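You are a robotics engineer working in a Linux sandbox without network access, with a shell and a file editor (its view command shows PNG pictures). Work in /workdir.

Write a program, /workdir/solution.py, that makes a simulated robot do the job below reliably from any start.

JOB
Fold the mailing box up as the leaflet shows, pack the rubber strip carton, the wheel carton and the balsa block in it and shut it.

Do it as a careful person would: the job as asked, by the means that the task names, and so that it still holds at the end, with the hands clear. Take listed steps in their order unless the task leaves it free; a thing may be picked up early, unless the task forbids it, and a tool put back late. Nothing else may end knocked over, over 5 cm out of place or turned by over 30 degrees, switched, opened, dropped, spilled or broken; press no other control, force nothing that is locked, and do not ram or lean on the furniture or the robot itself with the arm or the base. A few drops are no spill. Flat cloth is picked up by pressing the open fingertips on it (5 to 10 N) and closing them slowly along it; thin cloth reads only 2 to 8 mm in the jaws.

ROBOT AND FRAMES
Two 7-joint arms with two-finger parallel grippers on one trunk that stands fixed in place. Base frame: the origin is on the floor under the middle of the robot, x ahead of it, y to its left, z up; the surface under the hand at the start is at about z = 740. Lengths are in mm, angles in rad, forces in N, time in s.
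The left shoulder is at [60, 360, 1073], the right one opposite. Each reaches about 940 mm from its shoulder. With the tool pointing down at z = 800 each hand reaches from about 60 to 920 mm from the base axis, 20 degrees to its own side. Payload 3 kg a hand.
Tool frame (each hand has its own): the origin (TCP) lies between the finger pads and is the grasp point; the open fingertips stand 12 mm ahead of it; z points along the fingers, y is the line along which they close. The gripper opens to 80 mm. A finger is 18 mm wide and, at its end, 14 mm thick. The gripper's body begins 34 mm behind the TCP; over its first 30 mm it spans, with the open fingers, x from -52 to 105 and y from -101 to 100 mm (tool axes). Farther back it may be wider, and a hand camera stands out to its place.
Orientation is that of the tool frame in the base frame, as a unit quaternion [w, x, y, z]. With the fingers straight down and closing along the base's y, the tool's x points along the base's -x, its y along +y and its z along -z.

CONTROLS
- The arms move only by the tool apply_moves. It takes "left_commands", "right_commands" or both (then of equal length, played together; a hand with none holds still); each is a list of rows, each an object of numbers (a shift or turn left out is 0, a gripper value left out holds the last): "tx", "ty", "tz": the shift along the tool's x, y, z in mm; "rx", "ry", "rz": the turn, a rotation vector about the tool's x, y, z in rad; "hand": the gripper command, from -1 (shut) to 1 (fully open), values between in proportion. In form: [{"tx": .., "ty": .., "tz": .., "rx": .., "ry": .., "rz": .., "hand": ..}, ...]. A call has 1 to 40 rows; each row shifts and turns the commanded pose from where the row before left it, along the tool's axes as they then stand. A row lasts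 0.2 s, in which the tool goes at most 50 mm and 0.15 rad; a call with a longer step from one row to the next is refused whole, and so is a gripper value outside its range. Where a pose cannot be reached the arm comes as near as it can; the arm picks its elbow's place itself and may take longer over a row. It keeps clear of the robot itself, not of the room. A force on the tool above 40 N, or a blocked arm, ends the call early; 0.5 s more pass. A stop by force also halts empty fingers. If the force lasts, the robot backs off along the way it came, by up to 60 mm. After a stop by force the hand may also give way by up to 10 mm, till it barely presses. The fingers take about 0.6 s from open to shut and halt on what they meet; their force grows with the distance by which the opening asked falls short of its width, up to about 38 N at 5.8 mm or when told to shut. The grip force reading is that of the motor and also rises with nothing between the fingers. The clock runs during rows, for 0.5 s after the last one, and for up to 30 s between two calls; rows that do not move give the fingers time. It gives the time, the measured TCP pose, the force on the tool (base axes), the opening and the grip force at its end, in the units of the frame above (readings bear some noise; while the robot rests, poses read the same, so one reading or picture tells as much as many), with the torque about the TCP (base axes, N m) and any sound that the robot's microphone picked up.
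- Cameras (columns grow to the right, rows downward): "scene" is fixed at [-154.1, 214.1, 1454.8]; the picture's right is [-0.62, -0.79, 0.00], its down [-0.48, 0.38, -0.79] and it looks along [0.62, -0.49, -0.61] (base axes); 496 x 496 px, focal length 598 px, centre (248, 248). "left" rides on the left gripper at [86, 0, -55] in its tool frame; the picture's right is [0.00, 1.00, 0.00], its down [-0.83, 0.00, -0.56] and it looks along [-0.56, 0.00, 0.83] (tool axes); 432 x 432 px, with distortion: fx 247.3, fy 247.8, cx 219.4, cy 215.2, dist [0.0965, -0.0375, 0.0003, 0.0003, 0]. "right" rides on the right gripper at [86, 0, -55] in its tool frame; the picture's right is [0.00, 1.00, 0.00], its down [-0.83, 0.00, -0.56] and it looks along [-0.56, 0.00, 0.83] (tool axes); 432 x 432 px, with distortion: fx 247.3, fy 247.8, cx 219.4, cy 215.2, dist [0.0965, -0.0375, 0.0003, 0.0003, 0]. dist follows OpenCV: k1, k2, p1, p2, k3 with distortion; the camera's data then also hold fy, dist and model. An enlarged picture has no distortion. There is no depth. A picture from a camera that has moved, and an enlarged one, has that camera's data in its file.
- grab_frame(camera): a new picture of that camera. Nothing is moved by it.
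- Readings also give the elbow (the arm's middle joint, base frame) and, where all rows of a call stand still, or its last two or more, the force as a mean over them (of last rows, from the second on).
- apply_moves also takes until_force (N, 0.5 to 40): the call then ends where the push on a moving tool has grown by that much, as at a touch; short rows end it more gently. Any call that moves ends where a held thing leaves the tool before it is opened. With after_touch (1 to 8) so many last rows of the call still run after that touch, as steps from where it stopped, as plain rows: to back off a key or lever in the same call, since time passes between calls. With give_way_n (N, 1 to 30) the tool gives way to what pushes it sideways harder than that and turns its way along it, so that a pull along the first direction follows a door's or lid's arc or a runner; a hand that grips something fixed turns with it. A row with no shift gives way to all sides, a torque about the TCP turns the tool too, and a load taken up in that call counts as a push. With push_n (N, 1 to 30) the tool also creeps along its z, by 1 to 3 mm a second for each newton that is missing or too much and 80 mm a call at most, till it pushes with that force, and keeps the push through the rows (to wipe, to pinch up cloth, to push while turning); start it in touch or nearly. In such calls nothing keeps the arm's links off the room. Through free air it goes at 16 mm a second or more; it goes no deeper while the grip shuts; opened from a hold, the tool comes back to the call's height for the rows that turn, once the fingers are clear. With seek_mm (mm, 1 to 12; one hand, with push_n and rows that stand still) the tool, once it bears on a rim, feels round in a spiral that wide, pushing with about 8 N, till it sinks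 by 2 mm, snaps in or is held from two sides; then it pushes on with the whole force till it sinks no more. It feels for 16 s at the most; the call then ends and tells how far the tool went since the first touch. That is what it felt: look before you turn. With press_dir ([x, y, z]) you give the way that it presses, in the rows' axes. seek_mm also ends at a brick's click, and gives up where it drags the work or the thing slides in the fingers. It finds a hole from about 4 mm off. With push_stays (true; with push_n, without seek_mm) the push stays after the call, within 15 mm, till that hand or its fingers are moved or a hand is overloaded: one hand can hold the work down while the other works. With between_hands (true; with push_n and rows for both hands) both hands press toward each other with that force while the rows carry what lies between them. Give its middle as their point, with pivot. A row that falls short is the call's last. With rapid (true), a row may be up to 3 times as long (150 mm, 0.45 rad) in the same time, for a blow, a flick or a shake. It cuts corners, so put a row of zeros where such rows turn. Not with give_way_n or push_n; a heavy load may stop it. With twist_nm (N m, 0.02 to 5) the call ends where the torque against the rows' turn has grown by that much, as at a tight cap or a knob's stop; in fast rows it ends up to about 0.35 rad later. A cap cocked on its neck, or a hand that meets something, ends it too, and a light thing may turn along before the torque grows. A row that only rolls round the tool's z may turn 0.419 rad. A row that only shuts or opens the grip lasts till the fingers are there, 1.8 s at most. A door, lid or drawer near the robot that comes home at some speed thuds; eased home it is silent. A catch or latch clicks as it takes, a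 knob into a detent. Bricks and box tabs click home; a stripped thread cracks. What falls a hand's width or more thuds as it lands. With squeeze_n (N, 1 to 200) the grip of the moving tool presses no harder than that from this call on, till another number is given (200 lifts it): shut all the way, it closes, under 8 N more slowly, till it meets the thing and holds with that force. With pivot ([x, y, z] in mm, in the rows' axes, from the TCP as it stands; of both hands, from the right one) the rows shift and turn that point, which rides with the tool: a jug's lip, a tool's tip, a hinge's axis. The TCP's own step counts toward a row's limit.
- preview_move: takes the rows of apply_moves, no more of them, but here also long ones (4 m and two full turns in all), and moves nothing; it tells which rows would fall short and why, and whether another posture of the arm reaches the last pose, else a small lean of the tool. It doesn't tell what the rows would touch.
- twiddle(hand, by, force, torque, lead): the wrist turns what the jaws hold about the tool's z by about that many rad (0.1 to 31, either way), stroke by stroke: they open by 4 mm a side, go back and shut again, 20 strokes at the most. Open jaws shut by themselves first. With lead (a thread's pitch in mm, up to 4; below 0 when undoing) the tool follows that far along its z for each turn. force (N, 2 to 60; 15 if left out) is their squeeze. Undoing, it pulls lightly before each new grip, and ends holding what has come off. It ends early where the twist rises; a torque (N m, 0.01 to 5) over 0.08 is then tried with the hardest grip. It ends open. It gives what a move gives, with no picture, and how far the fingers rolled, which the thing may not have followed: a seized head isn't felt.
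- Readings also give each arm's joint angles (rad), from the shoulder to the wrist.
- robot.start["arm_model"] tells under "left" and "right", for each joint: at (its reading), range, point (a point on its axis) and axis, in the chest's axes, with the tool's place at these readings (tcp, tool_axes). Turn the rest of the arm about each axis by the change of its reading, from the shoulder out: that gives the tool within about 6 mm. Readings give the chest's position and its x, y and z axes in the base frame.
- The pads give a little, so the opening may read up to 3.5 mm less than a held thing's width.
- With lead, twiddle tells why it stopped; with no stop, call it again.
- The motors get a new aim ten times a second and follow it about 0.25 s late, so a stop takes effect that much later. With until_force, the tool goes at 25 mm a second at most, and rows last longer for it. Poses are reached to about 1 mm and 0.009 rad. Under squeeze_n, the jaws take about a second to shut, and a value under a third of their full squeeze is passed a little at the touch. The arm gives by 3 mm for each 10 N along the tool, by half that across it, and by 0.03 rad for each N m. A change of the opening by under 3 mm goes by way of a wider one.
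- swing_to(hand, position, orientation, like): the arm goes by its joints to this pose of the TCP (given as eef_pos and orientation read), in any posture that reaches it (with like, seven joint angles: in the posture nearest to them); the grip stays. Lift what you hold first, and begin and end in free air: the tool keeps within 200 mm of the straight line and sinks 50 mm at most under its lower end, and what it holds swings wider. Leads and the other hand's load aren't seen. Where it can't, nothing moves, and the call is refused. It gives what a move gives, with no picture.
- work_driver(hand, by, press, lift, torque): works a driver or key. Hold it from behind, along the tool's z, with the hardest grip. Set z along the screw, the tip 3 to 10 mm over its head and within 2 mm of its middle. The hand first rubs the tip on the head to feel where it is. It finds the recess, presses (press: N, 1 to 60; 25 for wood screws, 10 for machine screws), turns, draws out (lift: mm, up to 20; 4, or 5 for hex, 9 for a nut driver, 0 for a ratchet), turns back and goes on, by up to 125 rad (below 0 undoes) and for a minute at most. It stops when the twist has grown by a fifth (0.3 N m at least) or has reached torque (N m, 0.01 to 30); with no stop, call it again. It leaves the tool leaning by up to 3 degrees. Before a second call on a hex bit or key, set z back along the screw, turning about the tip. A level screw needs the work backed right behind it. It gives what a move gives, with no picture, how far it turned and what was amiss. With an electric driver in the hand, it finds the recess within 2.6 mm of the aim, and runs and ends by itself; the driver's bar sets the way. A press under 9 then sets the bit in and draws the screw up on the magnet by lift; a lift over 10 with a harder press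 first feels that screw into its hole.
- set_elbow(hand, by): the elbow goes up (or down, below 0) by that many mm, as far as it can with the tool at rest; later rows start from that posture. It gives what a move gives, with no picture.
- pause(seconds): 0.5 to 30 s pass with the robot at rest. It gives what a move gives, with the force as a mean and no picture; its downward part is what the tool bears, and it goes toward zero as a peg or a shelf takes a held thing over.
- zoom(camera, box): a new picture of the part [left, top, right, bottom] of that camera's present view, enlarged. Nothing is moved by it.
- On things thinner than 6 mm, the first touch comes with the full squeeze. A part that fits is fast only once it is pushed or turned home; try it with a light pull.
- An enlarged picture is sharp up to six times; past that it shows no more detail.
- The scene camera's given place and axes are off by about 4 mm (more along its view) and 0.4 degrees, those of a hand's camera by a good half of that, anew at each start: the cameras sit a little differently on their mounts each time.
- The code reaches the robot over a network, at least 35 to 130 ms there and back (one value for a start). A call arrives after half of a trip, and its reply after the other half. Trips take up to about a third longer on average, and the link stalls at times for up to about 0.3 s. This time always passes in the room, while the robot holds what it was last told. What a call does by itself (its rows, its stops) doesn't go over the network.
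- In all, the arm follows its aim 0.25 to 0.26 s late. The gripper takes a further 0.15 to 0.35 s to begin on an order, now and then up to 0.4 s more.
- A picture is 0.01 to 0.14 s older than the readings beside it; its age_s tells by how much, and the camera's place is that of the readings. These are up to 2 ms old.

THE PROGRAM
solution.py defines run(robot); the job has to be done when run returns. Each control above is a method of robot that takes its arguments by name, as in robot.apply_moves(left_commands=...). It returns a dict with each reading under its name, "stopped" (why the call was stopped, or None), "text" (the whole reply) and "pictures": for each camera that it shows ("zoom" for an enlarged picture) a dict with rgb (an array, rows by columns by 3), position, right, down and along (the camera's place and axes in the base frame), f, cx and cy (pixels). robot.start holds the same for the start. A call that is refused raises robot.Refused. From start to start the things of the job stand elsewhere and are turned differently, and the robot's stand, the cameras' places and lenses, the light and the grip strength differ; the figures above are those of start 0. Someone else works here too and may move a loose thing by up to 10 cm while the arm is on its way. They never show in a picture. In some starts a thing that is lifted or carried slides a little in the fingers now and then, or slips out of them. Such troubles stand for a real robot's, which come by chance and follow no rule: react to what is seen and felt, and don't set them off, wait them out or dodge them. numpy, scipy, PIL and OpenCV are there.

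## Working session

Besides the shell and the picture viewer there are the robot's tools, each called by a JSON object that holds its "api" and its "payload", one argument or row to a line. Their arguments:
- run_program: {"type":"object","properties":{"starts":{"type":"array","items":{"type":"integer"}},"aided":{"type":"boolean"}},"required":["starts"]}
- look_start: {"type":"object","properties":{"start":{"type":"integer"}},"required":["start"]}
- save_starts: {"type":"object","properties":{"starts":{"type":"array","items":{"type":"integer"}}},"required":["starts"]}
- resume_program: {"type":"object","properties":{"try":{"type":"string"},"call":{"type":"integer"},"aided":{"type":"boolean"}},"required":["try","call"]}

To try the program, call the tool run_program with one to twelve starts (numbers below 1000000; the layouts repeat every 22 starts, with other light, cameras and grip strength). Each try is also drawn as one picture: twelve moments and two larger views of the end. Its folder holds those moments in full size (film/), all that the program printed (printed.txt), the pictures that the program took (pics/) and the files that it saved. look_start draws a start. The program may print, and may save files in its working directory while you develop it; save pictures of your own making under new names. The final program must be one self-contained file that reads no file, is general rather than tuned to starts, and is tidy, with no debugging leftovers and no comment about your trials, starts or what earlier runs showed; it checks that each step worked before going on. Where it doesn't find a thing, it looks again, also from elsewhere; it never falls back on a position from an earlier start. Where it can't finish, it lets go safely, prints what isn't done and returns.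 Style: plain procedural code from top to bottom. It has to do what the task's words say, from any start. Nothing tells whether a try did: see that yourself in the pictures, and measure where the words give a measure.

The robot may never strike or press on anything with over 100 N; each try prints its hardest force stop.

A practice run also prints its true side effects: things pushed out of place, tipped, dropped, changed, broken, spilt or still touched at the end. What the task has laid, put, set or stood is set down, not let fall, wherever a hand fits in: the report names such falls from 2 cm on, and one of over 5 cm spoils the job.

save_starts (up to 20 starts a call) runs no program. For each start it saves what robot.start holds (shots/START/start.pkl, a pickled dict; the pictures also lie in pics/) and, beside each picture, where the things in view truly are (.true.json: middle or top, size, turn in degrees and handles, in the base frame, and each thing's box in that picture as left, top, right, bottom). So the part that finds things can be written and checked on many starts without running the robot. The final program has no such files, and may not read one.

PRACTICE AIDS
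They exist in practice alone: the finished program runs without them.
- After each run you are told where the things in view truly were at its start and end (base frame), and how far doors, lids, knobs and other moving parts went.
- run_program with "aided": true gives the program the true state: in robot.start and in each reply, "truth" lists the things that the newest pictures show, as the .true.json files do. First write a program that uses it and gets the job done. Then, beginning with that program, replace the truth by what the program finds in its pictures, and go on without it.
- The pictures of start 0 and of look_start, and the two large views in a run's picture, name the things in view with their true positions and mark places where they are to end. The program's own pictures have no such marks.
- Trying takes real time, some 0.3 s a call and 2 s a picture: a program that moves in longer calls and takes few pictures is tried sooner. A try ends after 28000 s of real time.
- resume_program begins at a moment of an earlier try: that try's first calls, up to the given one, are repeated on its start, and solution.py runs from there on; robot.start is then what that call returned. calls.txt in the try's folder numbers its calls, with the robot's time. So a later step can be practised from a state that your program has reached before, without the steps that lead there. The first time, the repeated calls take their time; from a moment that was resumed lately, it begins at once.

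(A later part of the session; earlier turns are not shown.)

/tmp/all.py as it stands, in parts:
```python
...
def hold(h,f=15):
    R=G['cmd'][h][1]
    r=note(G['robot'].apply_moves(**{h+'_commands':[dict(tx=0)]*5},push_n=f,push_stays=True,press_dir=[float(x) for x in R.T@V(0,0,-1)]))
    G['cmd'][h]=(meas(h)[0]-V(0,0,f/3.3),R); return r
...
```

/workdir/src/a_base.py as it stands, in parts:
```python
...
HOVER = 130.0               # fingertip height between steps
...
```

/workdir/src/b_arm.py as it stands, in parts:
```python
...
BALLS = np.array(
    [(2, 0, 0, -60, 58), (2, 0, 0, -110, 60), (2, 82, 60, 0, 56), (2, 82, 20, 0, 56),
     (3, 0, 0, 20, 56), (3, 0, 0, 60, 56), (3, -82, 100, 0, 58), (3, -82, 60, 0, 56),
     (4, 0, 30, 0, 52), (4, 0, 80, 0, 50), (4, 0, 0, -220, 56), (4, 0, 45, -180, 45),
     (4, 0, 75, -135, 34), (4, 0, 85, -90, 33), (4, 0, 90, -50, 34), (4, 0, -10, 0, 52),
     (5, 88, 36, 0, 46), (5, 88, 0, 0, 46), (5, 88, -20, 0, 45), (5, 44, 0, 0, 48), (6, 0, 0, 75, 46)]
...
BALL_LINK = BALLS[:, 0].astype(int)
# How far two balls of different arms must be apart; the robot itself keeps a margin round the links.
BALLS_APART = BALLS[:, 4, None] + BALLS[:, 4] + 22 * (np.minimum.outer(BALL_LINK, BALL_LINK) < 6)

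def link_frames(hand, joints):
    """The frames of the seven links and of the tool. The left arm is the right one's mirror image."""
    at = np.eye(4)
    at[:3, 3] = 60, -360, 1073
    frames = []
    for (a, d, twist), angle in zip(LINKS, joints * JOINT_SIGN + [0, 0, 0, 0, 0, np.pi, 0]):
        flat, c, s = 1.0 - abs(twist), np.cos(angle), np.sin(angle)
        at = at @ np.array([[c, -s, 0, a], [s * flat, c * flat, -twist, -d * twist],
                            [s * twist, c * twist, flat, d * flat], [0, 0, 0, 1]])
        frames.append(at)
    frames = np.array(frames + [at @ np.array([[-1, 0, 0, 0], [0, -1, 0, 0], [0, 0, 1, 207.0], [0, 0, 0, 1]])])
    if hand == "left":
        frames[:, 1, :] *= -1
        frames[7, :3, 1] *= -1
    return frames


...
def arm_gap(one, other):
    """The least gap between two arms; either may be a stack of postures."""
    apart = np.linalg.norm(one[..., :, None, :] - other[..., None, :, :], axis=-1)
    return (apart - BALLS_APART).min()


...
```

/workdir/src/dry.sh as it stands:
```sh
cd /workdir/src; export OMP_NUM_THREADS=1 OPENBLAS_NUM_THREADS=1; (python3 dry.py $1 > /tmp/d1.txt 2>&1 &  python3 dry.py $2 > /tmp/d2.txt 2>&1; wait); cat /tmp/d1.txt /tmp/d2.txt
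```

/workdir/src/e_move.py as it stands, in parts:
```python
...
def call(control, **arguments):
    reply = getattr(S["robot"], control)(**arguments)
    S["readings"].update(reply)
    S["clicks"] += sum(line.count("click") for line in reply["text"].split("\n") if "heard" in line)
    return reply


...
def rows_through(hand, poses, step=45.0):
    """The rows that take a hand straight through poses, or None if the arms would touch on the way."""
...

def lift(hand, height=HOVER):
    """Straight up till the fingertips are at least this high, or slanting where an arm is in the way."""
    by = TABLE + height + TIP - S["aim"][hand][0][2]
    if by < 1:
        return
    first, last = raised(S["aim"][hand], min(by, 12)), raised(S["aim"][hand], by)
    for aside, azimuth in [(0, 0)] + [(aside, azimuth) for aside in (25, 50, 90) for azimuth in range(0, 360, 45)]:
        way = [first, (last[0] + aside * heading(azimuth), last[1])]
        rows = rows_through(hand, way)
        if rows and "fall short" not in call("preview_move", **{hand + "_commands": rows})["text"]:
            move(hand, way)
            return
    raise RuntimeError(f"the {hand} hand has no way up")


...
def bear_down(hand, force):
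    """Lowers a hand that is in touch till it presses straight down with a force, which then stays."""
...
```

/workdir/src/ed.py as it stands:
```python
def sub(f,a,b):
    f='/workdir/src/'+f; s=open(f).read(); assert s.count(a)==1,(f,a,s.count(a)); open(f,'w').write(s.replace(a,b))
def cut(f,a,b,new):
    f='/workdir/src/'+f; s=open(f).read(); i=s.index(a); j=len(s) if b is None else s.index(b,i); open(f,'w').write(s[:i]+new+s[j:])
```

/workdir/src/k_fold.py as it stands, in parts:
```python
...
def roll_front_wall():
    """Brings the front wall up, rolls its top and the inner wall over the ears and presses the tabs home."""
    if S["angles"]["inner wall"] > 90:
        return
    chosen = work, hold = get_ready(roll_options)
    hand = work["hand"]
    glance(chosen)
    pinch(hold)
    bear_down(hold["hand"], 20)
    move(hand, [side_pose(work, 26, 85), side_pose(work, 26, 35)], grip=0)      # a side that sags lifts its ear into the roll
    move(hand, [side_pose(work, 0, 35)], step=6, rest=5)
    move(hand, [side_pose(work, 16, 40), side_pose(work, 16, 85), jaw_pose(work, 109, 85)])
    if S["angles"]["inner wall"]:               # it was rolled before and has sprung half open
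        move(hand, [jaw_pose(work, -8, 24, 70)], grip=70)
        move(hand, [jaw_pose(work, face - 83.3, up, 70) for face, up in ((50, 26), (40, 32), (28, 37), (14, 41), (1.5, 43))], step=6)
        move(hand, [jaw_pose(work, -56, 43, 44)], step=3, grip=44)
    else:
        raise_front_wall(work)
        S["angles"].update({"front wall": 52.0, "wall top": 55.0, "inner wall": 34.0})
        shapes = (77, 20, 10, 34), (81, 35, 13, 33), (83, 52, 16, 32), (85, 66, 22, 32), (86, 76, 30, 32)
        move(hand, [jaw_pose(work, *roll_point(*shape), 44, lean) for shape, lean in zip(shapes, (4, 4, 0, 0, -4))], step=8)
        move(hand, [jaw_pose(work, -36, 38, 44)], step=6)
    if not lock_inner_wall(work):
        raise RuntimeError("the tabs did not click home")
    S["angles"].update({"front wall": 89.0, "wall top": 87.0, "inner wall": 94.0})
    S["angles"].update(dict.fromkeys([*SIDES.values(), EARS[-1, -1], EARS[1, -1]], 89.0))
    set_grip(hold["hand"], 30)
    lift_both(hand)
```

```bash
cd /workdir/src; python3 - <<'E'
exec(open('ed.py').read())
cut('b_arm.py','# How far two balls','''

def link_frames''','')
sub('b_arm.py','return (apart - BALLS_APART).min()','return (apart - BALLS[:, 4, None] - BALLS[:, 4]).min()')
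sub('b_arm.py','(4, 0, 80, 0, 50)','(4, 0, 82, 0, 55)')
sub('e_move.py','''def lift(hand, height=HOVER):''','''def gets_through(hand, poses):
    """Asks the robot, without moving, whether a hand can go straight through poses."""
    rows = rows_through(hand, poses)
    return rows is not None and "fall short" not in call("preview_move", **{hand + "_commands": rows[:40]})["text"]


def lift(hand, height=HOVER):''')
sub('e_move.py','''        rows = rows_through(hand, way)
        if rows and "fall short" not in call("preview_move", **{hand + "_commands": rows})["text"]:
''','''        if gets_through(hand, way):
''')
sub('k_fold.py','''    bear_down(hold["hand"], 20)
''','''    bear_down(hold["hand"], 20)
    if not gets_through(hand, work["poses"][1:]):
        raise RuntimeError("the arms would be in each other's way")
''')
E
sed -n 14,22p b_arm.py; cat vmap.py; time sh dry.sh "14 15 17 1 6" "7 13 16 21 11" > /tmp/dry.txt; grep -v "^$" /tmp/dry.txt | grep "==\|FAIL\|shift\|carry\|Error" | cut -c1-75
```

```text
     (4, 0, 75, -135, 34), (4, 0, 85, -90, 33), (4, 0, 90, -50, 34), (4, 0, -10, 0, 52),
     (5, 88, 36, 0, 46), (5, 88, 0, 0, 46), (5, 88, -20, 0, 45), (5, 44, 0, 0, 48), (6, 0, 0, 75, 46)]
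    + [(7, 0, y, z, 25) for y in (-81, -49, -16, 16, 49, 81) for z in (-59, -80)]
    + [(7, -38, 0, -60, 19), (7, -38, 0, -76, 19), (7, 86, 0, -58, 22), (7, 60, 0, -72, 14), (7, 38, 0, -85, 14),
       (7, 0, 0, -22, 22), (7, 0, 0, 0, 16)], float)
BALL_LINK = BALLS[:, 0].astype(int)


def link_frames(hand, joints):
import sys,time; sys.path.insert(0,'/workdir/src')
exec(open('/workdir/src/vt.py').read())
sys.path.insert(0,'/workdir/dev'); from truths import truth; ims=[]
for n in LAY:
    d=load(n); S['box']=d['box']; fit_box(d['P'][2:],True); t0=time.time()
    for name in THINGS:
        t=d['T'][name]; S['things'][name]=vec(*t['centre'][:2],t['yaw'])
    map_table(d['P'])
    pts=grid_points(MAP_CORNER,MAP_SHAPE,CELL,0)
    acc=np.zeros(MAP_SHAPE+(3,)); w=np.zeros(MAP_SHAPE)
    for p in d['P']:
        k=in_view(p,pts)*(500/np.linalg.norm(pts-p['position'],axis=-1))**8; acc+=k[...,None]*sample(p['rgb'],project(p,pts)); w+=k
    im=(acc/np.maximum(w,1e-9)[...,None]).astype(np.uint8).copy()
    for m,c in ((S['table']>0,(0,255,0)),(S['clutter'][0][1]==0,(0,0,255)),(S['clutter'][1][1]==0,(255,0,0))):
        cv2.drawContours(im,cv2.findContours(m.astype(np.uint8),cv2.RETR_LIST,cv2.CHAIN_APPROX_NONE)[0],-1,c,1)
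    t=d['T'].get('box leaflet') or truth(n).get('box leaflet') or dict(centre=[0,0],size=[1,1,1],yaw=0); cv2.polylines(im,[to_cells(to_base(vec((1,1,0),(1,-1,0),(-1,-1,0),(-1,1,0))*t['size']/2,(*t['centre'][:2],t['yaw'])))],True,(255,255,0))
    ims.append(im[:250][::-1,::-1]); print(n,round(time.time()-t0,1),end='; ')
save([ims[i:i+4] for i in range(0,13,4)])
== 14 [584. 175.  35.] ls r-90@-62 l90@52 | 
    carry l -1 [525. 150.  20.] rs l180@62 r-90@-58 | lfe r-90 l90@148 | rf
    shift [860.  87. 169.] [740. 102. 169.] l-165@-2 lean 35 ru | 
    shift [805. -58. -33.] [700. -28. -33.] r0@0 lean 35 wh | ba | lw r-90@
    carry l -1 [585.  75.  40.] rw l90@243 r-90@152 | cf l0@58 r180@185 | s
== 15 [576. 118.  67.] ls r-90@-62 l90@52 | rs l90@62 r-90@-52 | lfe r90 l9
    carry l -1 [510. 105.   0.] fw r180@-25 l90@50 | 
    shift [838. -14. 171.] [718. -74. 171.] r-180@0 lean 35 ru | 
    shift [832. 123. -59.] [742. 123. -59.] l90@7 lean 35 wh | ba | 
    carry l -1 [555.  60.  10.] lw r-90@181 l90@245 | 
    carry l -1 [540.  60.  30.] rw l90@243 r-90@152 | 
    carry l -1 [615. -15.  30.] cf l0@58 r180@185 | sl l90@125 r-90@25 | 20
== 17 [615. 152.  84.] ls r90@62 l-90@-58 | rs l90@62 r-90@-52 | lfe r180 l
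    carry l -1 [525. 120.   0.] rfe r-90 l90@148 | lbe l90 r-90@-60 | rbe l
    FAIL pack the rubber strip carton [898. 109. 123.] wh | 
    shift [818. -98. -44.] [ 743. -128.  -44.] r0@0 lean 20 ba | 
    carry l -1 [555.  60.  10.] lw r-90@181 l90@245 | 
    carry l -1 [540.  60.  30.] rw l90@243 r-90@152 | 
    carry l -1 [615. -15.  30.] cf l0@58 r180@185 | sl l90@125 r-90@25 | 32
== 1 [621.  83.  15.] ls r-90@-62 l90@52 | rs l180@62 r-90@-58 | lfe r-90 l
    carry l -1 [570.  45.   0.] rbe l90 r-90@-60 | fw r0@25 l90@50 | 
    shift [818. -62.  15.] [ 728. -107.   15.] r0@0 lean 20 ru | 
    shift [ 897. -212.  -26.] [ 732. -107.  -26.] r0@0 lean 35 wh | ba | lw
    carry l -1 [600.   0.  30.] rw l90@243 r-90@152 | cf l0@58 r180@185 | s
== 6 [ 459. -314.    6.] ls l90@62 r-90@-52 | rs r180@-62 l90@58 | lfe r-18
    carry r 1 [ 405. -330.   10.] rbe l90 r-90@-60 | fw r0@25 l90@50 | ru |
    shift [ 324. -628. -174.] [ 354. -658. -174.] r0@0 lean 20 wh | ba | lw
    carry r 1 [ 420. -210.   30.] sl l90@-125 r-90@-25 | 15 s
== 7 [571.  80.  27.] ls r-90@-62 l90@52 | rs l90@62 r-90@-52 | lfe r-90 l9
    shift [846. -42. 134.] [771.  18. 134.] r-90@-4 lean 20 wh | ba | lw r-
    carry l -1 [615. -15.  30.] rw l90@243 r-90@152 | cf l0@58 r180@185 | s
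== 13 [544. 217.  75.] ls r-90@-62 l90@52 | rs l90@62 r-90@-52 | lfe r90 l9
    carry l -1 [540. 135.  20.] rfe r0 l90@148 | lbe l90 r-90@-60 | rbe l90
    shift [865. 116. 153.] [745. 131. 153.] l-180@0 lean 20 ru | 
    shift [782.  15.  27.] [692.  15.  27.] l-90@-4 lean 20 wh | ba | lw r-
    carry l -1 [600.  60.  40.] rw l90@243 r-90@152 | cf l0@58 r180@185 | s
== 16 [522. 160.  37.] ls r-90@-62 l90@52 | rs l90@62 r-90@-52 | lfe r-90 l
    shift [ 836.  184. -172.] [ 761.  199. -172.] l-180@0 lean 20 ru | wh |
    carry l -1 [600.  60.  40.] rw l90@243 r-90@152 | cf l0@58 r180@185 | 
    carry l -1 [585.  90.  20.] sl l90@-125 r-90@-25 | 15 s
== 21 [531. 131.  30.] ls r-90@-62 l90@52 | rs l180@62 r-90@-58 | lfe r-90 
    carry l -1 [510.  90.  30.] rbe l90 r-90@-60 | fw r180@-25 l90@50 | 
    FAIL pack the rubber strip carton [ 876.  113. -149.] 
    shift [803. -33. 125.] [713.  57. 125.] r-90@-4 lean 20 wh | ba | lw r-
    carry l -1 [600. -15.  40.] cf l0@58 r180@185 | sl l90@125 r-90@25 | 25
== 11 [481. 175.  -1.] ls r-90@-62 l90@52 | 
    carry r -1 [420. 165.  20.] rs l90@62 r-90@-52 | 
    carry l 1 [405. 210.  20.] lfe r-90 l90@60 | rfe r-90 l90@60 | 
    carry l 1 [405. 180. -30.] lbe l-90 r-90@-60 | rbe l90 r-90@-60 | 
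    carry l 1 [405. 195.  20.] fw r180@-25 l90@50 | ru | wh | ba | 
    carry l 1 [420. -75. -10.] lw r-90@181 l90@245 | 
    carry l -1 [ 435. -105.   10.] rw r-90@181 l90@245 | cf l180@-58 r0@185
    carry l -1 [405.   0. -20.] sl l90@-125 r-90@-25 | 30 s
real	1m43.209s
user	3m18.911s
sys	0m0.396s
```

```bash
cd /workdir/src; wc -l *.py; cat mk mkd dry.sh
```

```text
   84 a_base.py
   95 b_arm.py
   57 c_model.py
  147 d_plan.py
   30 dry.py
  159 e_move.py
    4 ed.py
   95 f_see.py
   22 fake.py
  154 g_find.py
   93 h_things.py
   87 i_look.py
  115 j_carry.py
  224 k_fold.py
  156 l_pack.py
    7 ld.py
   87 m_lid.py
   49 n_run.py
   12 tsurv.py
   14 tthing.py
   18 vmap.py
   29 vp.py
   11 vt.py
   11 why.py
   85 x_dev.py
   26 x_survey.py
 1871 total
#!/bin/sh
cd /workdir/src; cat "$@" > /workdir/solution.py
#!/usr/bin/env python3
# mkd [state.pkl] [extra files]: builds the dev solution
import sys,pickle,zlib,base64
src=''.join(open(f'/workdir/src/{f}.py').read() for f in 'a_base b_arm c_model d_plan e_move f_see g_find h_things i_look j_carry k_fold l_pack m_lid n_run x_dev'.split())
for a in sys.argv[1:]:
    if a.endswith('.pkl'):
        raw=open(a,'rb').read(); st=pickle.loads(raw); print('resume at call',st['n'],'after',st['done'][-1])
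        src+=f"\nD['resume']={base64.b64encode(zlib.compress(raw)).decode()!r}\n"
    elif a.endswith('.py'): src+=open(a).read()
    else: src+='\n'+a+'\n'
open('/workdir/solution.py','w').write(src); compile(src,'s','exec')
cd /workdir/src; export OMP_NUM_THREADS=1 OPENBLAS_NUM_THREADS=1; (python3 dry.py $1 > /tmp/d1.txt 2>&1 &  python3 dry.py $2 > /tmp/d2.txt 2>&1; wait); cat /tmp/d1.txt /tmp/d2.txt
```

```bash
cd /workdir/src; cat a_base.py b_arm.py c_model.py
```

```text
"""Fold the mailing box, pack the two cartons and the balsa block in it and shut it.

Lengths are in mm and angles in degrees unless said otherwise. A pose is (position, rotation matrix).
The box's frame stands on the table under the middle of the bottom panel, with y toward the lid.
A step that goes wrong raises RuntimeError; the hands then back off, look again and repeat it.
"""
import heapq

import cv2
import numpy as np
from scipy.optimize import least_squares
from scipy.spatial.transform import Rotation

TABLE = 740.0
TIP = 12.3                  # from the TCP to the fingertips
CARD = 3.0
HOVER = 130.0               # fingertip height between steps
UP = np.array([0.0, 0.0, 1.0])
SIDE = {"left": 1, "right": -1}
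OTHER = {"left": "right", "right": "left"}

S = {}                      # the robot, its last readings and all that is known of the table


# ---------------------------------------------------------------- geometry

def vec(*values):
    return np.array(values, float)


def sin(degrees):
    return np.sin(np.radians(degrees))


def cos(degrees):
    return np.cos(np.radians(degrees))


def heading(azimuth):
    return vec(cos(azimuth), sin(azimuth), 0)


def turn(axis, degrees):
    return Rotation.from_rotvec(np.radians(degrees) * np.asarray(axis, float)).as_matrix()


def tool(camera, lean=0, toward=0):
    """Fingers down, the camera on the side of one azimuth, the wrist leaning toward another."""
    return turn(heading(toward + 90), lean) @ turn(UP, camera - 180) @ np.diag([-1.0, 1, -1])


def frame(place=None):
    """The pose of a place (x, y, yaw) on the table; the box's if none is given."""
    x, y, yaw = S["box"] if place is None else place
    return vec(x, y, TABLE), turn(UP, yaw)


def to_base(points, place=None):
    origin, axes = frame(place)
    return np.asarray(points, float) @ axes.T + origin


def to_box(points, place=None):
    origin, axes = frame(place)
    return (np.asarray(points, float) - origin) @ axes


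def tips_at(point, rotation, place=None):
    """The TCP pose that puts the middle of the fingertips at a point; both are given in the box's frame."""
    return to_base(vec(*point) - TIP * rotation[:, 2], place), frame(place)[1] @ rotation


def raised(pose, by):
    return pose[0] + by * UP, pose[1]


def half_width(rotation, direction):
    """How far the shut fingertips reach from their middle in a direction."""
    return 9 * abs(rotation[:, 0] @ direction) + 13.3 * abs(rotation[:, 1] @ direction)


def rotation_vector(matrix):
    return Rotation.from_matrix(matrix).as_rotvec()


# ---------------------------------------------------------------- the arms' shape

LINKS = [(0, 0, 0), (0, 0, -1), (0, 316, 1), (82.5, 0, 1), (-82.5, 384, -1), (0, 0, 1), (88, 0, 1)]
JOINT_SIGN = vec(1, 1, 1, -1, 1, -1, 1)
JOINT_LOW = vec(-2.86, -1.72, -2.86, 0.1, -2.86, -0.57, -3.64)
JOINT_HIGH = vec(2.86, 1.72, 2.86, 3.03, 2.86, 3.12, 2.07)
JOINT_SEED = vec(-1.33, 0.47, 1.51, 2.56, -0.77, 0.7, -0.77)
# Balls that fill an arm: link, centre in that link's frame, radius. The last two are the fingers.
BALLS = np.array(
    [(2, 0, 0, -60, 58), (2, 0, 0, -110, 60), (2, 82, 60, 0, 56), (2, 82, 20, 0, 56),
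     (3, 0, 0, 20, 56), (3, 0, 0, 60, 56), (3, -82, 100, 0, 58), (3, -82, 60, 0, 56),
     (4, 0, 30, 0, 52), (4, 0, 82, 0, 55), (4, 0, 0, -220, 56), (4, 0, 45, -180, 45),
     (4, 0, 75, -135, 34), (4, 0, 85, -90, 33), (4, 0, 90, -50, 34), (4, 0, -10, 0, 52),
     (5, 88, 36, 0, 46), (5, 88, 0, 0, 46), (5, 88, -20, 0, 45), (5, 44, 0, 0, 48), (6, 0, 0, 75, 46)]
    + [(7, 0, y, z, 25) for y in (-81, -49, -16, 16, 49, 81) for z in (-59, -80)]
    + [(7, -38, 0, -60, 19), (7, -38, 0, -76, 19), (7, 86, 0, -58, 22), (7, 60, 0, -72, 14), (7, 38, 0, -85, 14),
       (7, 0, 0, -22, 22), (7, 0, 0, 0, 16)], float)
BALL_LINK = BALLS[:, 0].astype(int)


def link_frames(hand, joints):
    """The frames of the seven links and of the tool. The left arm is the right one's mirror image."""
    at = np.eye(4)
    at[:3, 3] = 60, -360, 1073
    frames = []
    for (a, d, twist), angle in zip(LINKS, joints * JOINT_SIGN + [0, 0, 0, 0, 0, np.pi, 0]):
        flat, c, s = 1.0 - abs(twist), np.cos(angle), np.sin(angle)
        at = at @ np.array([[c, -s, 0, a], [s * flat, c * flat, -twist, -d * twist],
                            [s * twist, c * twist, flat, d * flat], [0, 0, 0, 1]])
        frames.append(at)
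    frames = np.array(frames + [at @ np.array([[-1, 0, 0, 0], [0, -1, 0, 0], [0, 0, 1, 207.0], [0, 0, 0, 1]])])
    if hand == "left":
        frames[:, 1, :] *= -1
        frames[7, :3, 1] *= -1
    return frames


def balls_of(hand, joints):
    frames = link_frames(hand, joints)[BALL_LINK]
    return np.einsum("nij,nj->ni", frames[:, :3, :3], BALLS[:, 1:4]) + frames[:, :3, 3]


def arm_gap(one, other):
    """The least gap between two arms; either may be a stack of postures."""
    apart = np.linalg.norm(one[..., :, None, :] - other[..., None, :, :], axis=-1)
    return (apart - BALLS[:, 4, None] - BALLS[:, 4]).min()


def swivel_of(hand, frames):
    """How far the elbow is swung outward from upright."""
    shoulder, elbow, wrist = frames[[0, 3, 5], :3, 3]
    along = (wrist - shoulder) / np.linalg.norm(wrist - shoulder)
    out = vec(-along[1], along[0], 0) / np.hypot(along[0], along[1])
    return np.degrees(np.arctan2((elbow - shoulder) @ out * SIDE[hand], (elbow - shoulder) @ np.cross(along, out)))


def joints_for(hand, pose, joints, swivel=None):
    """Damped inverse kinematics from a nearby posture. Gives the joints and whether they reach the pose."""
    for _ in range(60):
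        frames = link_frames(hand, joints)
        shift, spin = (pose[0] - frames[7, :3, 3]) / 1000, rotation_vector(pose[1] @ frames[7, :3, :3].T)
        far, askew = np.linalg.norm(shift), np.linalg.norm(spin)
        swing = 0 if swivel is None else np.radians(swivel - swivel_of(hand, frames))
        if far < 0.0004 and askew < 0.002 and abs(swing) < 0.02:
            break
        axes = frames[:7, :3, 2] * JOINT_SIGN[:, None] * -SIDE[hand]
        jacobian = np.r_[np.cross(axes, frames[7, :3, 3] - frames[:7, :3, 3]).T / 1000, axes.T]
        inverse = jacobian.T @ np.linalg.inv(jacobian @ jacobian.T + 1e-4 * np.eye(6))
        change = inverse @ np.r_[shift, spin] / max(1, far / 0.05, askew / 0.2)
        if swivel is not None:
            along, upper = frames[5, :3, 3] - frames[0, :3, 3], frames[3, :3, 3] - frames[0, :3, 3]
            way = np.cross(along / np.linalg.norm(along), upper) * -SIDE[hand]
            slope = np.r_[np.cross(axes[:3], upper) @ way / (way @ way), 0, 0, 0, 0]
            free = slope - inverse @ jacobian @ slope
            change += free * np.clip(swing, -0.15, 0.15) / max(slope @ free, 0.02)
        joints = np.clip(joints + change, JOINT_LOW, JOINT_HIGH)
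    return joints, far < 0.002 and askew < 0.01


def posture_for(hand, pose, swivel):
    """Joints for a pose with the elbow up, found without a nearby posture."""
    joints = JOINT_SEED.copy()
    frames = link_frames(hand, joints)
    wanted, has = pose[0] - frames[0, :3, 3], frames[7, :3, 3] - frames[0, :3, 3]
    joints[0] -= SIDE[hand] * (np.arctan2(wanted[1], wanted[0]) - np.arctan2(has[1], has[0]))
    x = link_frames(hand, joints)[7, :3, :3].T @ pose[1][:, 0]
    middle = (JOINT_LOW[6] + JOINT_HIGH[6]) / 2
    joints[6] = (joints[6] - SIDE[hand] * np.arctan2(x[1], x[0]) - middle + np.pi) % (2 * np.pi) - np.pi + middle
    joints, reached = joints_for(hand, pose, np.clip(joints, JOINT_LOW, JOINT_HIGH), swivel)
    if not reached and abs(joints[6] - middle) > JOINT_HIGH[6] - middle - 0.02:
        joints[6] = 2 * middle - joints[6]
        joints, reached = joints_for(hand, pose, joints, swivel)
    return joints, reached


# ---------------------------------------------------------------- the box and the things

# Each panel of the flat blank: its parent, a point of its crease, the azimuth from the crease outward, its outline.
PANELS = {
    "bottom": (None, (0, 0), 0, [(-96.5, -79), (96.5, -79), (96.5, 79), (-96.5, 79)]),
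    "front wall": ("bottom", (0, -79), -90, [(-98, -79), (-98, -124.5), (98, -124.5), (98, -79)]),
    "wall top": ("front wall", (0, -124.5), -90, [(-94, -124.5), (-94, -130.7), (94, -130.7), (94, -124.5)]),
    "inner wall": ("wall top", (0, -130.7), -90, [(-94, -130.7), (-91, -174.6), (91, -174.6), (94, -130.7)]),
    "back wall": ("bottom", (0, 79), 90, [(-96.5, 79), (-96.5, 124), (96.5, 124), (96.5, 79)]),
    "lid": ("back wall", (0, 124), 90, [(-92, 124), (-92, 272), (92, 272), (92, 124)]),
    "flap": ("lid", (0, 272), 90, [(-88, 272), (-76, 310), (76, 310), (88, 272)]),
}
SIDES = {-1: "left side", 1: "right side"}
WINGS = {-1: "left wing", 1: "right wing"}
EARS = {(-1, -1): "left front ear", (1, -1): "right front ear", (-1, 1): "left back ear", (1, 1): "right back ear"}
for sx in (-1, 1):
    PANELS[SIDES[sx]] = ("bottom", (96.5 * sx, 0), 90 - 90 * sx,
                         [(x * sx, y) for x, y in ((96.5, -75.6), (141.5, -75.6), (141.5, 75.6), (96.5, 75.6))])
    PANELS[WINGS[sx]] = ("lid", (92 * sx, 0), 90 - 90 * sx,
                         [(x * sx, y) for x, y in ((92, 130.5), (106, 136.5), (118, 149), (129, 171), (129, 251.5), (92, 266))])
    for sy, end in ((-1, 135), (1, 128)):
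        PANELS[EARS[sx, sy]] = (SIDES[sx], (0, 75.6 * sy), 90 * sy,
                                [(x * sx, y * sy) for x, y in ((99.7, 75.6), (99.7, end), (130, end), (140, end - 20), (140, 75.6))])
# For the panels that come to stand with a cut edge uppermost: at which corner of the outline that edge begins.
TOP_EDGE = {"flap": 1, **dict.fromkeys(SIDES.values(), 1), **dict.fromkeys(WINGS.values(), 3), **dict.fromkeys(EARS.values(), 3)}

# Each thing to pack: its size and its place (x, y, yaw) in the box, which leaves room for the fingers.
THINGS = {
    "rubber strip carton": ((70, 45, 28), (-3, 43, 0)),
    "wheel carton": ((55, 45, 26), (-44, -18, 90)),
    "balsa block": ((75, 35, 25), (32, -24, 0)),
}


def panel_frames(angles):
    """For each panel, the rotation and shift that take it from the flat blank to where it is folded."""
    frames = {"bottom": (np.eye(3), np.zeros(3))}
    for name, (parent, crease, outward, _) in PANELS.items():
        if parent:
            rotation, shift = frames[parent]
            fold, pivot = turn(heading(outward - 90), angles[name]), vec(*crease, CARD / 2)
            frames[name] = rotation @ fold, rotation @ (pivot - fold @ pivot) + shift
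    return frames


def lies_flat(name):
    return name is None or abs(S["angles"][name]) < 3 and lies_flat(PANELS[name][0])


def inside(outline, points):
    """Which points lie within a convex outline."""
    corners = np.array(outline, float)
    edges, rays = np.roll(corners, -1, 0) - corners, points[..., None, :2] - corners
    crossed = edges[:, 0] * rays[..., 1] - edges[:, 1] * rays[..., 0]
    return (crossed >= 0).all(-1) | (crossed <= 0).all(-1)
```

```bash
cd /workdir/src; cat d_plan.py e_move.py
```

```text
# ---------------------------------------------------------------- planning

CELL = 4.0                  # the maps of the table: cell size, first corner, cells along x and y
MAP_CORNER = vec(60, -900)
MAP_SHAPE = (290, 450)
PARK = {hand: (vec(440, 600 * side, 1120), tool(90 * side)) for hand, side in SIDE.items()}


def map_at(grid, points):
    cells = np.round((points[..., :2] - MAP_CORNER) / CELL).astype(int)
    return grid[np.clip(cells[..., 0], 0, MAP_SHAPE[0] - 1), np.clip(cells[..., 1], 0, MAP_SHAPE[1] - 1)]


def block_gap(points, centre, axes, half):
    return np.linalg.norm(np.maximum(abs((points - centre) @ axes) - half, 0), axis=-1)


def room_gap(balls, spare=()):
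    """The least gap of an arm's postures to all around it, apart from the panels and things in spare."""
    radius = BALLS[:, 4]
    gaps = [(balls[..., :-2, 2] - radius[:-2] - TABLE).min()]
    for height, away in S["clutter"]:
        gaps.append((np.hypot(map_at(away, balls), np.maximum(balls[..., 2] - TABLE - height, 0)) - radius).min())
    for side in SIDE.values():
        gaps.append((block_gap(balls, vec(60, 360 * side, 900), np.eye(3), vec(105, 105, 230)) - radius)[..., 4:].min())
    for name, place in S["things"].items():
        if name not in spare:
            gaps.append((block_gap(balls, *frame(place), THINGS[name][0] / vec(2, 2, 1)) - radius).min())
    if S["box"] is not None:
        in_box = to_box(balls)
        for name, (rotation, shift) in panel_frames(S["angles"]).items():
            if name not in spare and not lies_flat(name):
                low, high = np.min(PANELS[name][3], 0), np.max(PANELS[name][3], 0)
                middle = rotation @ vec(*(low + high) / 2, CARD / 2) + shift
                gap = block_gap(in_box, middle, rotation, vec(*(high - low) / 2, CARD / 2)) - radius
                gaps.append(gap[..., :-2].min())
                gaps[-1] += 12 * (gaps[-1] > 0)             # the box is known closely, so it needs less room
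        if S["packed"] and "bottom" not in spare:
            gaps.append((block_gap(in_box, np.zeros(3), np.eye(3), vec(60, 70, 31)) - radius)[..., :-2].min())
    return min(gaps)


def key_of(hand, option):
    return hand, *(np.round(option.get(field, 0), 1).tobytes() for field in ("rotation", "point", "at"))


def postures(hand, option):
    """The ways in which an arm goes through an option's poses: each with its merit, first joints and balls."""
    ways = []
    reach = max(np.linalg.norm(p - 207 * r[:, 2] - vec(60, 360 * SIDE[hand], 1073)) for p, r in option["poses"])
    if option.get("hand", hand) != hand or reach > 810:
        return ways
    cost = option.get("cost", 0) + 20 * S["tried"].count(key_of(hand, option))      # a repeated step is done another way
    for swivel in (15, 35, 55, 75):
        joints, reached = posture_for(hand, option["poses"][0], swivel)
        path = [joints]
        for pose in option["poses"][1:]:
            if reached:
                joints, reached = joints_for(hand, pose, joints)
                path.append(joints)
        path = np.array(path)
        margin = min((path - JOINT_LOW).min(), (JOINT_HIGH - path).min(), (path[:, 3].min() - 0.6) / 2)
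        if reached and margin > 0.04:
            balls = np.array([balls_of(hand, joints) for joints in path])
            room = room_gap(balls, option.get("spare", ()))
            if room > 2:
                merit = 100 * min(margin, 0.3) + 2 * min(room, 14) - 0.05 * abs(swivel - 40) - cost
                ways.append((merit, path[0], balls))
    return ways


def choose(works, holds=None):
    """The best option for a working hand and for the other one, which is parked if it has nothing to hold; or None."""
    best = None
    for hand, other in OTHER.items():
        working = [(way, option) for option in works for way in postures(hand, option)]
        others = [{"poses": [PARK[other]]}] if holds is None else holds
        holding = [(way, option) for option in others for way in postures(other, option)] if working else []
        for work_way, work in working:
            for hold_way, hold in holding:
                merit = work_way[0] + hold_way[0]
                if work.get("pair") == hold.get("pair") and (best is None or merit + 35 > best[0]):
                    gap = arm_gap(work_way[2][:, None], hold_way[2])
                    if gap > 10 and (best is None or merit + min(gap, 35) > best[0]):
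                        best = (merit + min(gap, 35), dict(work, hand=hand, joints=work_way[1]),
                                dict(hold, hand=other, joints=hold_way[1]))
    return best and best[1:]


def swing_path(hand, start, end):
    """The balls along a swing by the joints, or None where it is unsafe or the robot would refuse it."""
    path = np.array([balls_of(hand, joints) for joints in np.linspace(start, end, int(abs(end - start).max() / 0.06) + 2)])
    tcp = path[:, -1]
    line = tcp[-1] - tcp[0]
    share = np.clip((tcp - tcp[0]) @ line / max(line @ line, 1), 0, 1)
    if np.linalg.norm(tcp - tcp[0] - share[:, None] * line, axis=1).max() > 185:
        return None
    lowest = min(tcp[0, 2], tcp[-1, 2])
    if tcp[:, 2].min() < max(lowest - 40, min(lowest - 5, TABLE + 100)):
        return None
    return path if room_gap(path) > min(20, room_gap(path[[0, -1]]) - 3) else None


def route(goals, barred):
    """The shortest list of swings that brings the hands to their goals with the arms clear of each other, or None."""
    stops = {}
    for hand in SIDE:
        here = (pose_of(hand), joints_of(hand))
        stops[hand] = [here, goals.get(hand, here)]
        for pose, joints in stops[hand][:2]:
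            high = raised(pose, max(TABLE + 340 - pose[0][2], 60))
            drawn_in = 0.85 * high[0] + 0.15 * vec(60, 360 * SIDE[hand], high[0][2] - 400)
            for via in (drawn_in, high[0], (high[0] + PARK[hand][0]) / 2, PARK[hand][0]):
                there, reached = joints_for(hand, (via, pose[1]), joints, 40)
                if reached:
                    joints = there
                    stops[hand].append(((via, pose[1]), joints))
        stops[hand].append((PARK[hand], posture_for(hand, PARK[hand], 35)[0]))
    balls = {hand: [balls_of(hand, joints) for _, joints in stops[hand]] for hand in SIDE}
    first = tuple(int(hand not in goals) for hand in SIDE)
    paths, done, queue = {}, set(), [(0, first, first, [])]
    while queue:
        cost, state, before, swings = heapq.heappop(queue)
        if state in done:
            continue
        if swings:
            hand = swings[-1][0]
            k = list(SIDE).index(hand)
            leg = (hand, before[k], state[k])
            if leg not in paths:
                paths[leg] = swing_path(hand, stops[hand][before[k]][1], stops[hand][state[k]][1])
            path, still = paths[leg], balls[OTHER[hand]][state[1 - k]]
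            ends = [balls[hand][before[k]], balls[hand][state[k]]]
            if path is None or arm_gap(path, still) < max(8, min(35, arm_gap(np.array(ends), still) - 3)):
                continue
        if state == (1, 1):
            return swings
        done.add(state)
        for k, hand in enumerate(SIDE):
            for n, (pose, joints) in enumerate(stops[hand]):
                if n != state[k] and (hand, *np.round(pose[0] / 10)) not in barred:
                    after = (n, state[1]) if k == 0 else (state[0], n)
                    length = 1 + abs(joints - stops[hand][state[k]][1]).max()
                    heapq.heappush(queue, (cost + length + 1e-6 * len(queue), after, state, swings + [(hand, pose, joints)]))
    return None


# ---------------------------------------------------------------- moving

def call(control, **arguments):
    reply = getattr(S["robot"], control)(**arguments)
    S["readings"].update(reply)
    S["clicks"] += sum(line.count("click") for line in reply["text"].split("\n") if "heard" in line)
    return reply


def pose_of(hand):
    w, x, y, z = S["readings"][hand + "_orientation"]
    return vec(*S["readings"][hand + "_eef_pos"]), Rotation.from_quat([x, y, z, w]).as_matrix()


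def joints_of(hand):
    return vec(*S["readings"][hand + "_joint angles"])


def width_of(hand):
    return S["readings"][hand + "_grip_width"]


def tips_of(hand):
    position, rotation = pose_of(hand)
    return to_box(position + TIP * rotation[:, 2])


def force_on(hand):
    return vec(*S["readings"][hand + "_ft_force"]) @ frame()[1]


def rows_through(hand, poses, step=45.0):
    """The rows that take a hand straight through poses, or None if the arms would touch on the way."""
    position, rotation = S["aim"][hand]
    joints, still = joints_of(hand), balls_of(OTHER[hand], joints_of(OTHER[hand]))
    least = min(4, arm_gap(balls_of(hand, joints), still) - 2)
    rows = []
    for pose in poses:
        shift, spin = pose[0] - position, rotation_vector(rotation.T @ pose[1])
        count = int(max(np.linalg.norm(shift) / step, np.linalg.norm(spin) / 0.14)) + 1
        for _ in range(count):
            rows.append(dict(zip(("tx", "ty", "tz", "rx", "ry", "rz"), (np.r_[shift @ rotation, spin] / count).tolist())))
            position, rotation = position + shift / count, rotation @ Rotation.from_rotvec(spin / count).as_matrix()
            joints = joints_for(hand, (position, rotation), joints)[0]
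            if arm_gap(balls_of(hand, joints), still) < least:
                return None
    return rows


def move(hand, poses, step=45.0, grip=None, rest=0, **options):
    """Takes a hand straight through poses, in rows of at most step. Tells whether it ended at a touch."""
    rows = rows_through(hand, poses, step)
    if rows is None:
        raise RuntimeError("the arms would touch")
    rows += [{"tx": 0.0} for _ in range(rest)]
    if grip is not None:
        rows[0]["hand"] = grip / 40 - 1
    for first in range(0, len(rows), 40):
        reply = call("apply_moves", **{hand + "_commands": rows[first:first + 40]}, **options)
        if reply["stopped"] or "out of reach" in reply["text"]:
            S["aim"][hand] = pose_of(hand)
            if "until_force" in options and reply["stopped"] and "limit" not in reply["stopped"]:
                return True
            if reply["stopped"] or np.linalg.norm(pose_of(hand)[0] - poses[-1][0]) > 4:
                S["aim"][OTHER[hand]] = pose_of(OTHER[hand]) if reply["stopped"] else S["aim"][OTHER[hand]]
                raise RuntimeError(f"the {hand} hand did not get through: {reply['stopped'] or 'out of reach'}")
            return False
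    S["aim"][hand] = poses[-1]
    return False


def set_grip(hand, width, **options):
    call("apply_moves", **{hand + "_commands": [{"hand": width / 40 - 1}]}, **options)


def gets_through(hand, poses):
    """Asks the robot, without moving, whether a hand can go straight through poses."""
    rows = rows_through(hand, poses)
    return rows is not None and "fall short" not in call("preview_move", **{hand + "_commands": rows[:40]})["text"]


def lift(hand, height=HOVER):
    """Straight up till the fingertips are at least this high, or slanting where an arm is in the way."""
    by = TABLE + height + TIP - S["aim"][hand][0][2]
    if by < 1:
        return
    first, last = raised(S["aim"][hand], min(by, 12)), raised(S["aim"][hand], by)
    for aside, azimuth in [(0, 0)] + [(aside, azimuth) for aside in (25, 50, 90) for azimuth in range(0, 360, 45)]:
        way = [first, (last[0] + aside * heading(azimuth), last[1])]
        if gets_through(hand, way):
            move(hand, way)
            return
    raise RuntimeError(f"the {hand} hand has no way up")


def lift_both(first, height=HOVER):
    """Lifts one hand and then the other, or the other way round where the second is in the first one's way."""
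    try:
        lift(first, height)
    except RuntimeError:
        lift(OTHER[first], height)
        lift(first, height)
    lift(OTHER[first], height)


def go(options):
    """Swings the hands of chosen options to their first poses."""
    if options is None:
        raise RuntimeError("no posture of the arms reaches there")
    barred, keys = set(), [key_of(option["hand"], option) for option in options]
    S["tried"] += keys
    while True:
        goals = {option["hand"]: (option["poses"][0], option["joints"]) for option in options
                 if abs(option["joints"] - joints_of(option["hand"])).max() > 0.06
                 or np.linalg.norm(option["poses"][0][0] - S["aim"][option["hand"]][0]) > 10}
        swings = route(goals, barred) if goals else []
        if swings is None:
            S["tried"] += 2 * keys
            raise RuntimeError("no safe way for the arms")
        for hand, pose, joints in swings:
            x, y, z, w = Rotation.from_matrix(pose[1]).as_quat().tolist()
            try:
                reply = call("swing_to", hand=hand, position=pose[0].tolist(), orientation=[w, x, y, z], like=joints.tolist())
            except S["robot"].Refused:
                barred.add((hand, *np.round(pose[0] / 10)))
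                break
            S["aim"][hand] = pose_of(hand) if reply["stopped"] else pose
            if reply["stopped"]:
                raise RuntimeError(f"the {hand} arm was stopped: {reply['stopped']}")
        else:
            return


def bear_down(hand, force):
    """Lowers a hand that is in touch till it presses straight down with a force, which then stays."""
    for _ in range(6):
        lack = force * UP - S["readings"][hand + "_ft_force"]
        if abs(lack[2]) < 2.5 and np.linalg.norm(lack) < 5:
            return
        move(hand, [(S["aim"][hand][0] - np.clip(lack / 3.2, -5, 5), S["aim"][hand][1])], step=1.6)
    if force_on(hand)[2] < force / 2:
        raise RuntimeError("nothing firm to press on")


def back_off():
    """Eases off what the hands push against, sets down or lets go what they hold and lifts them clear."""
    for hand in SIDE:
        force = vec(*S["readings"][hand + "_ft_force"])
        sideways = np.hypot(*force[:2])
        if sideways > max(3, force[2]):
            move(hand, [(pose_of(hand)[0] + 10 * force * [1, 1, 0] / sideways, S["aim"][hand][1])], step=8)
    hands = sorted(SIDE, key=lambda hand: S["readings"][hand + "_ft_force"][2])
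    for hand in hands:
        if S["readings"][hand + "_grasp_force"] > 5 and width_of(hand) > 1.5:
            if width_of(hand) > 20:
                move(hand, [raised(S["aim"][hand], TABLE + TIP + 3 - S["aim"][hand][0][2])], step=5, until_force=4)
            set_grip(hand, min(width_of(hand) + 14, 80), squeeze_n=200)
    lift_both(hands[0])
```

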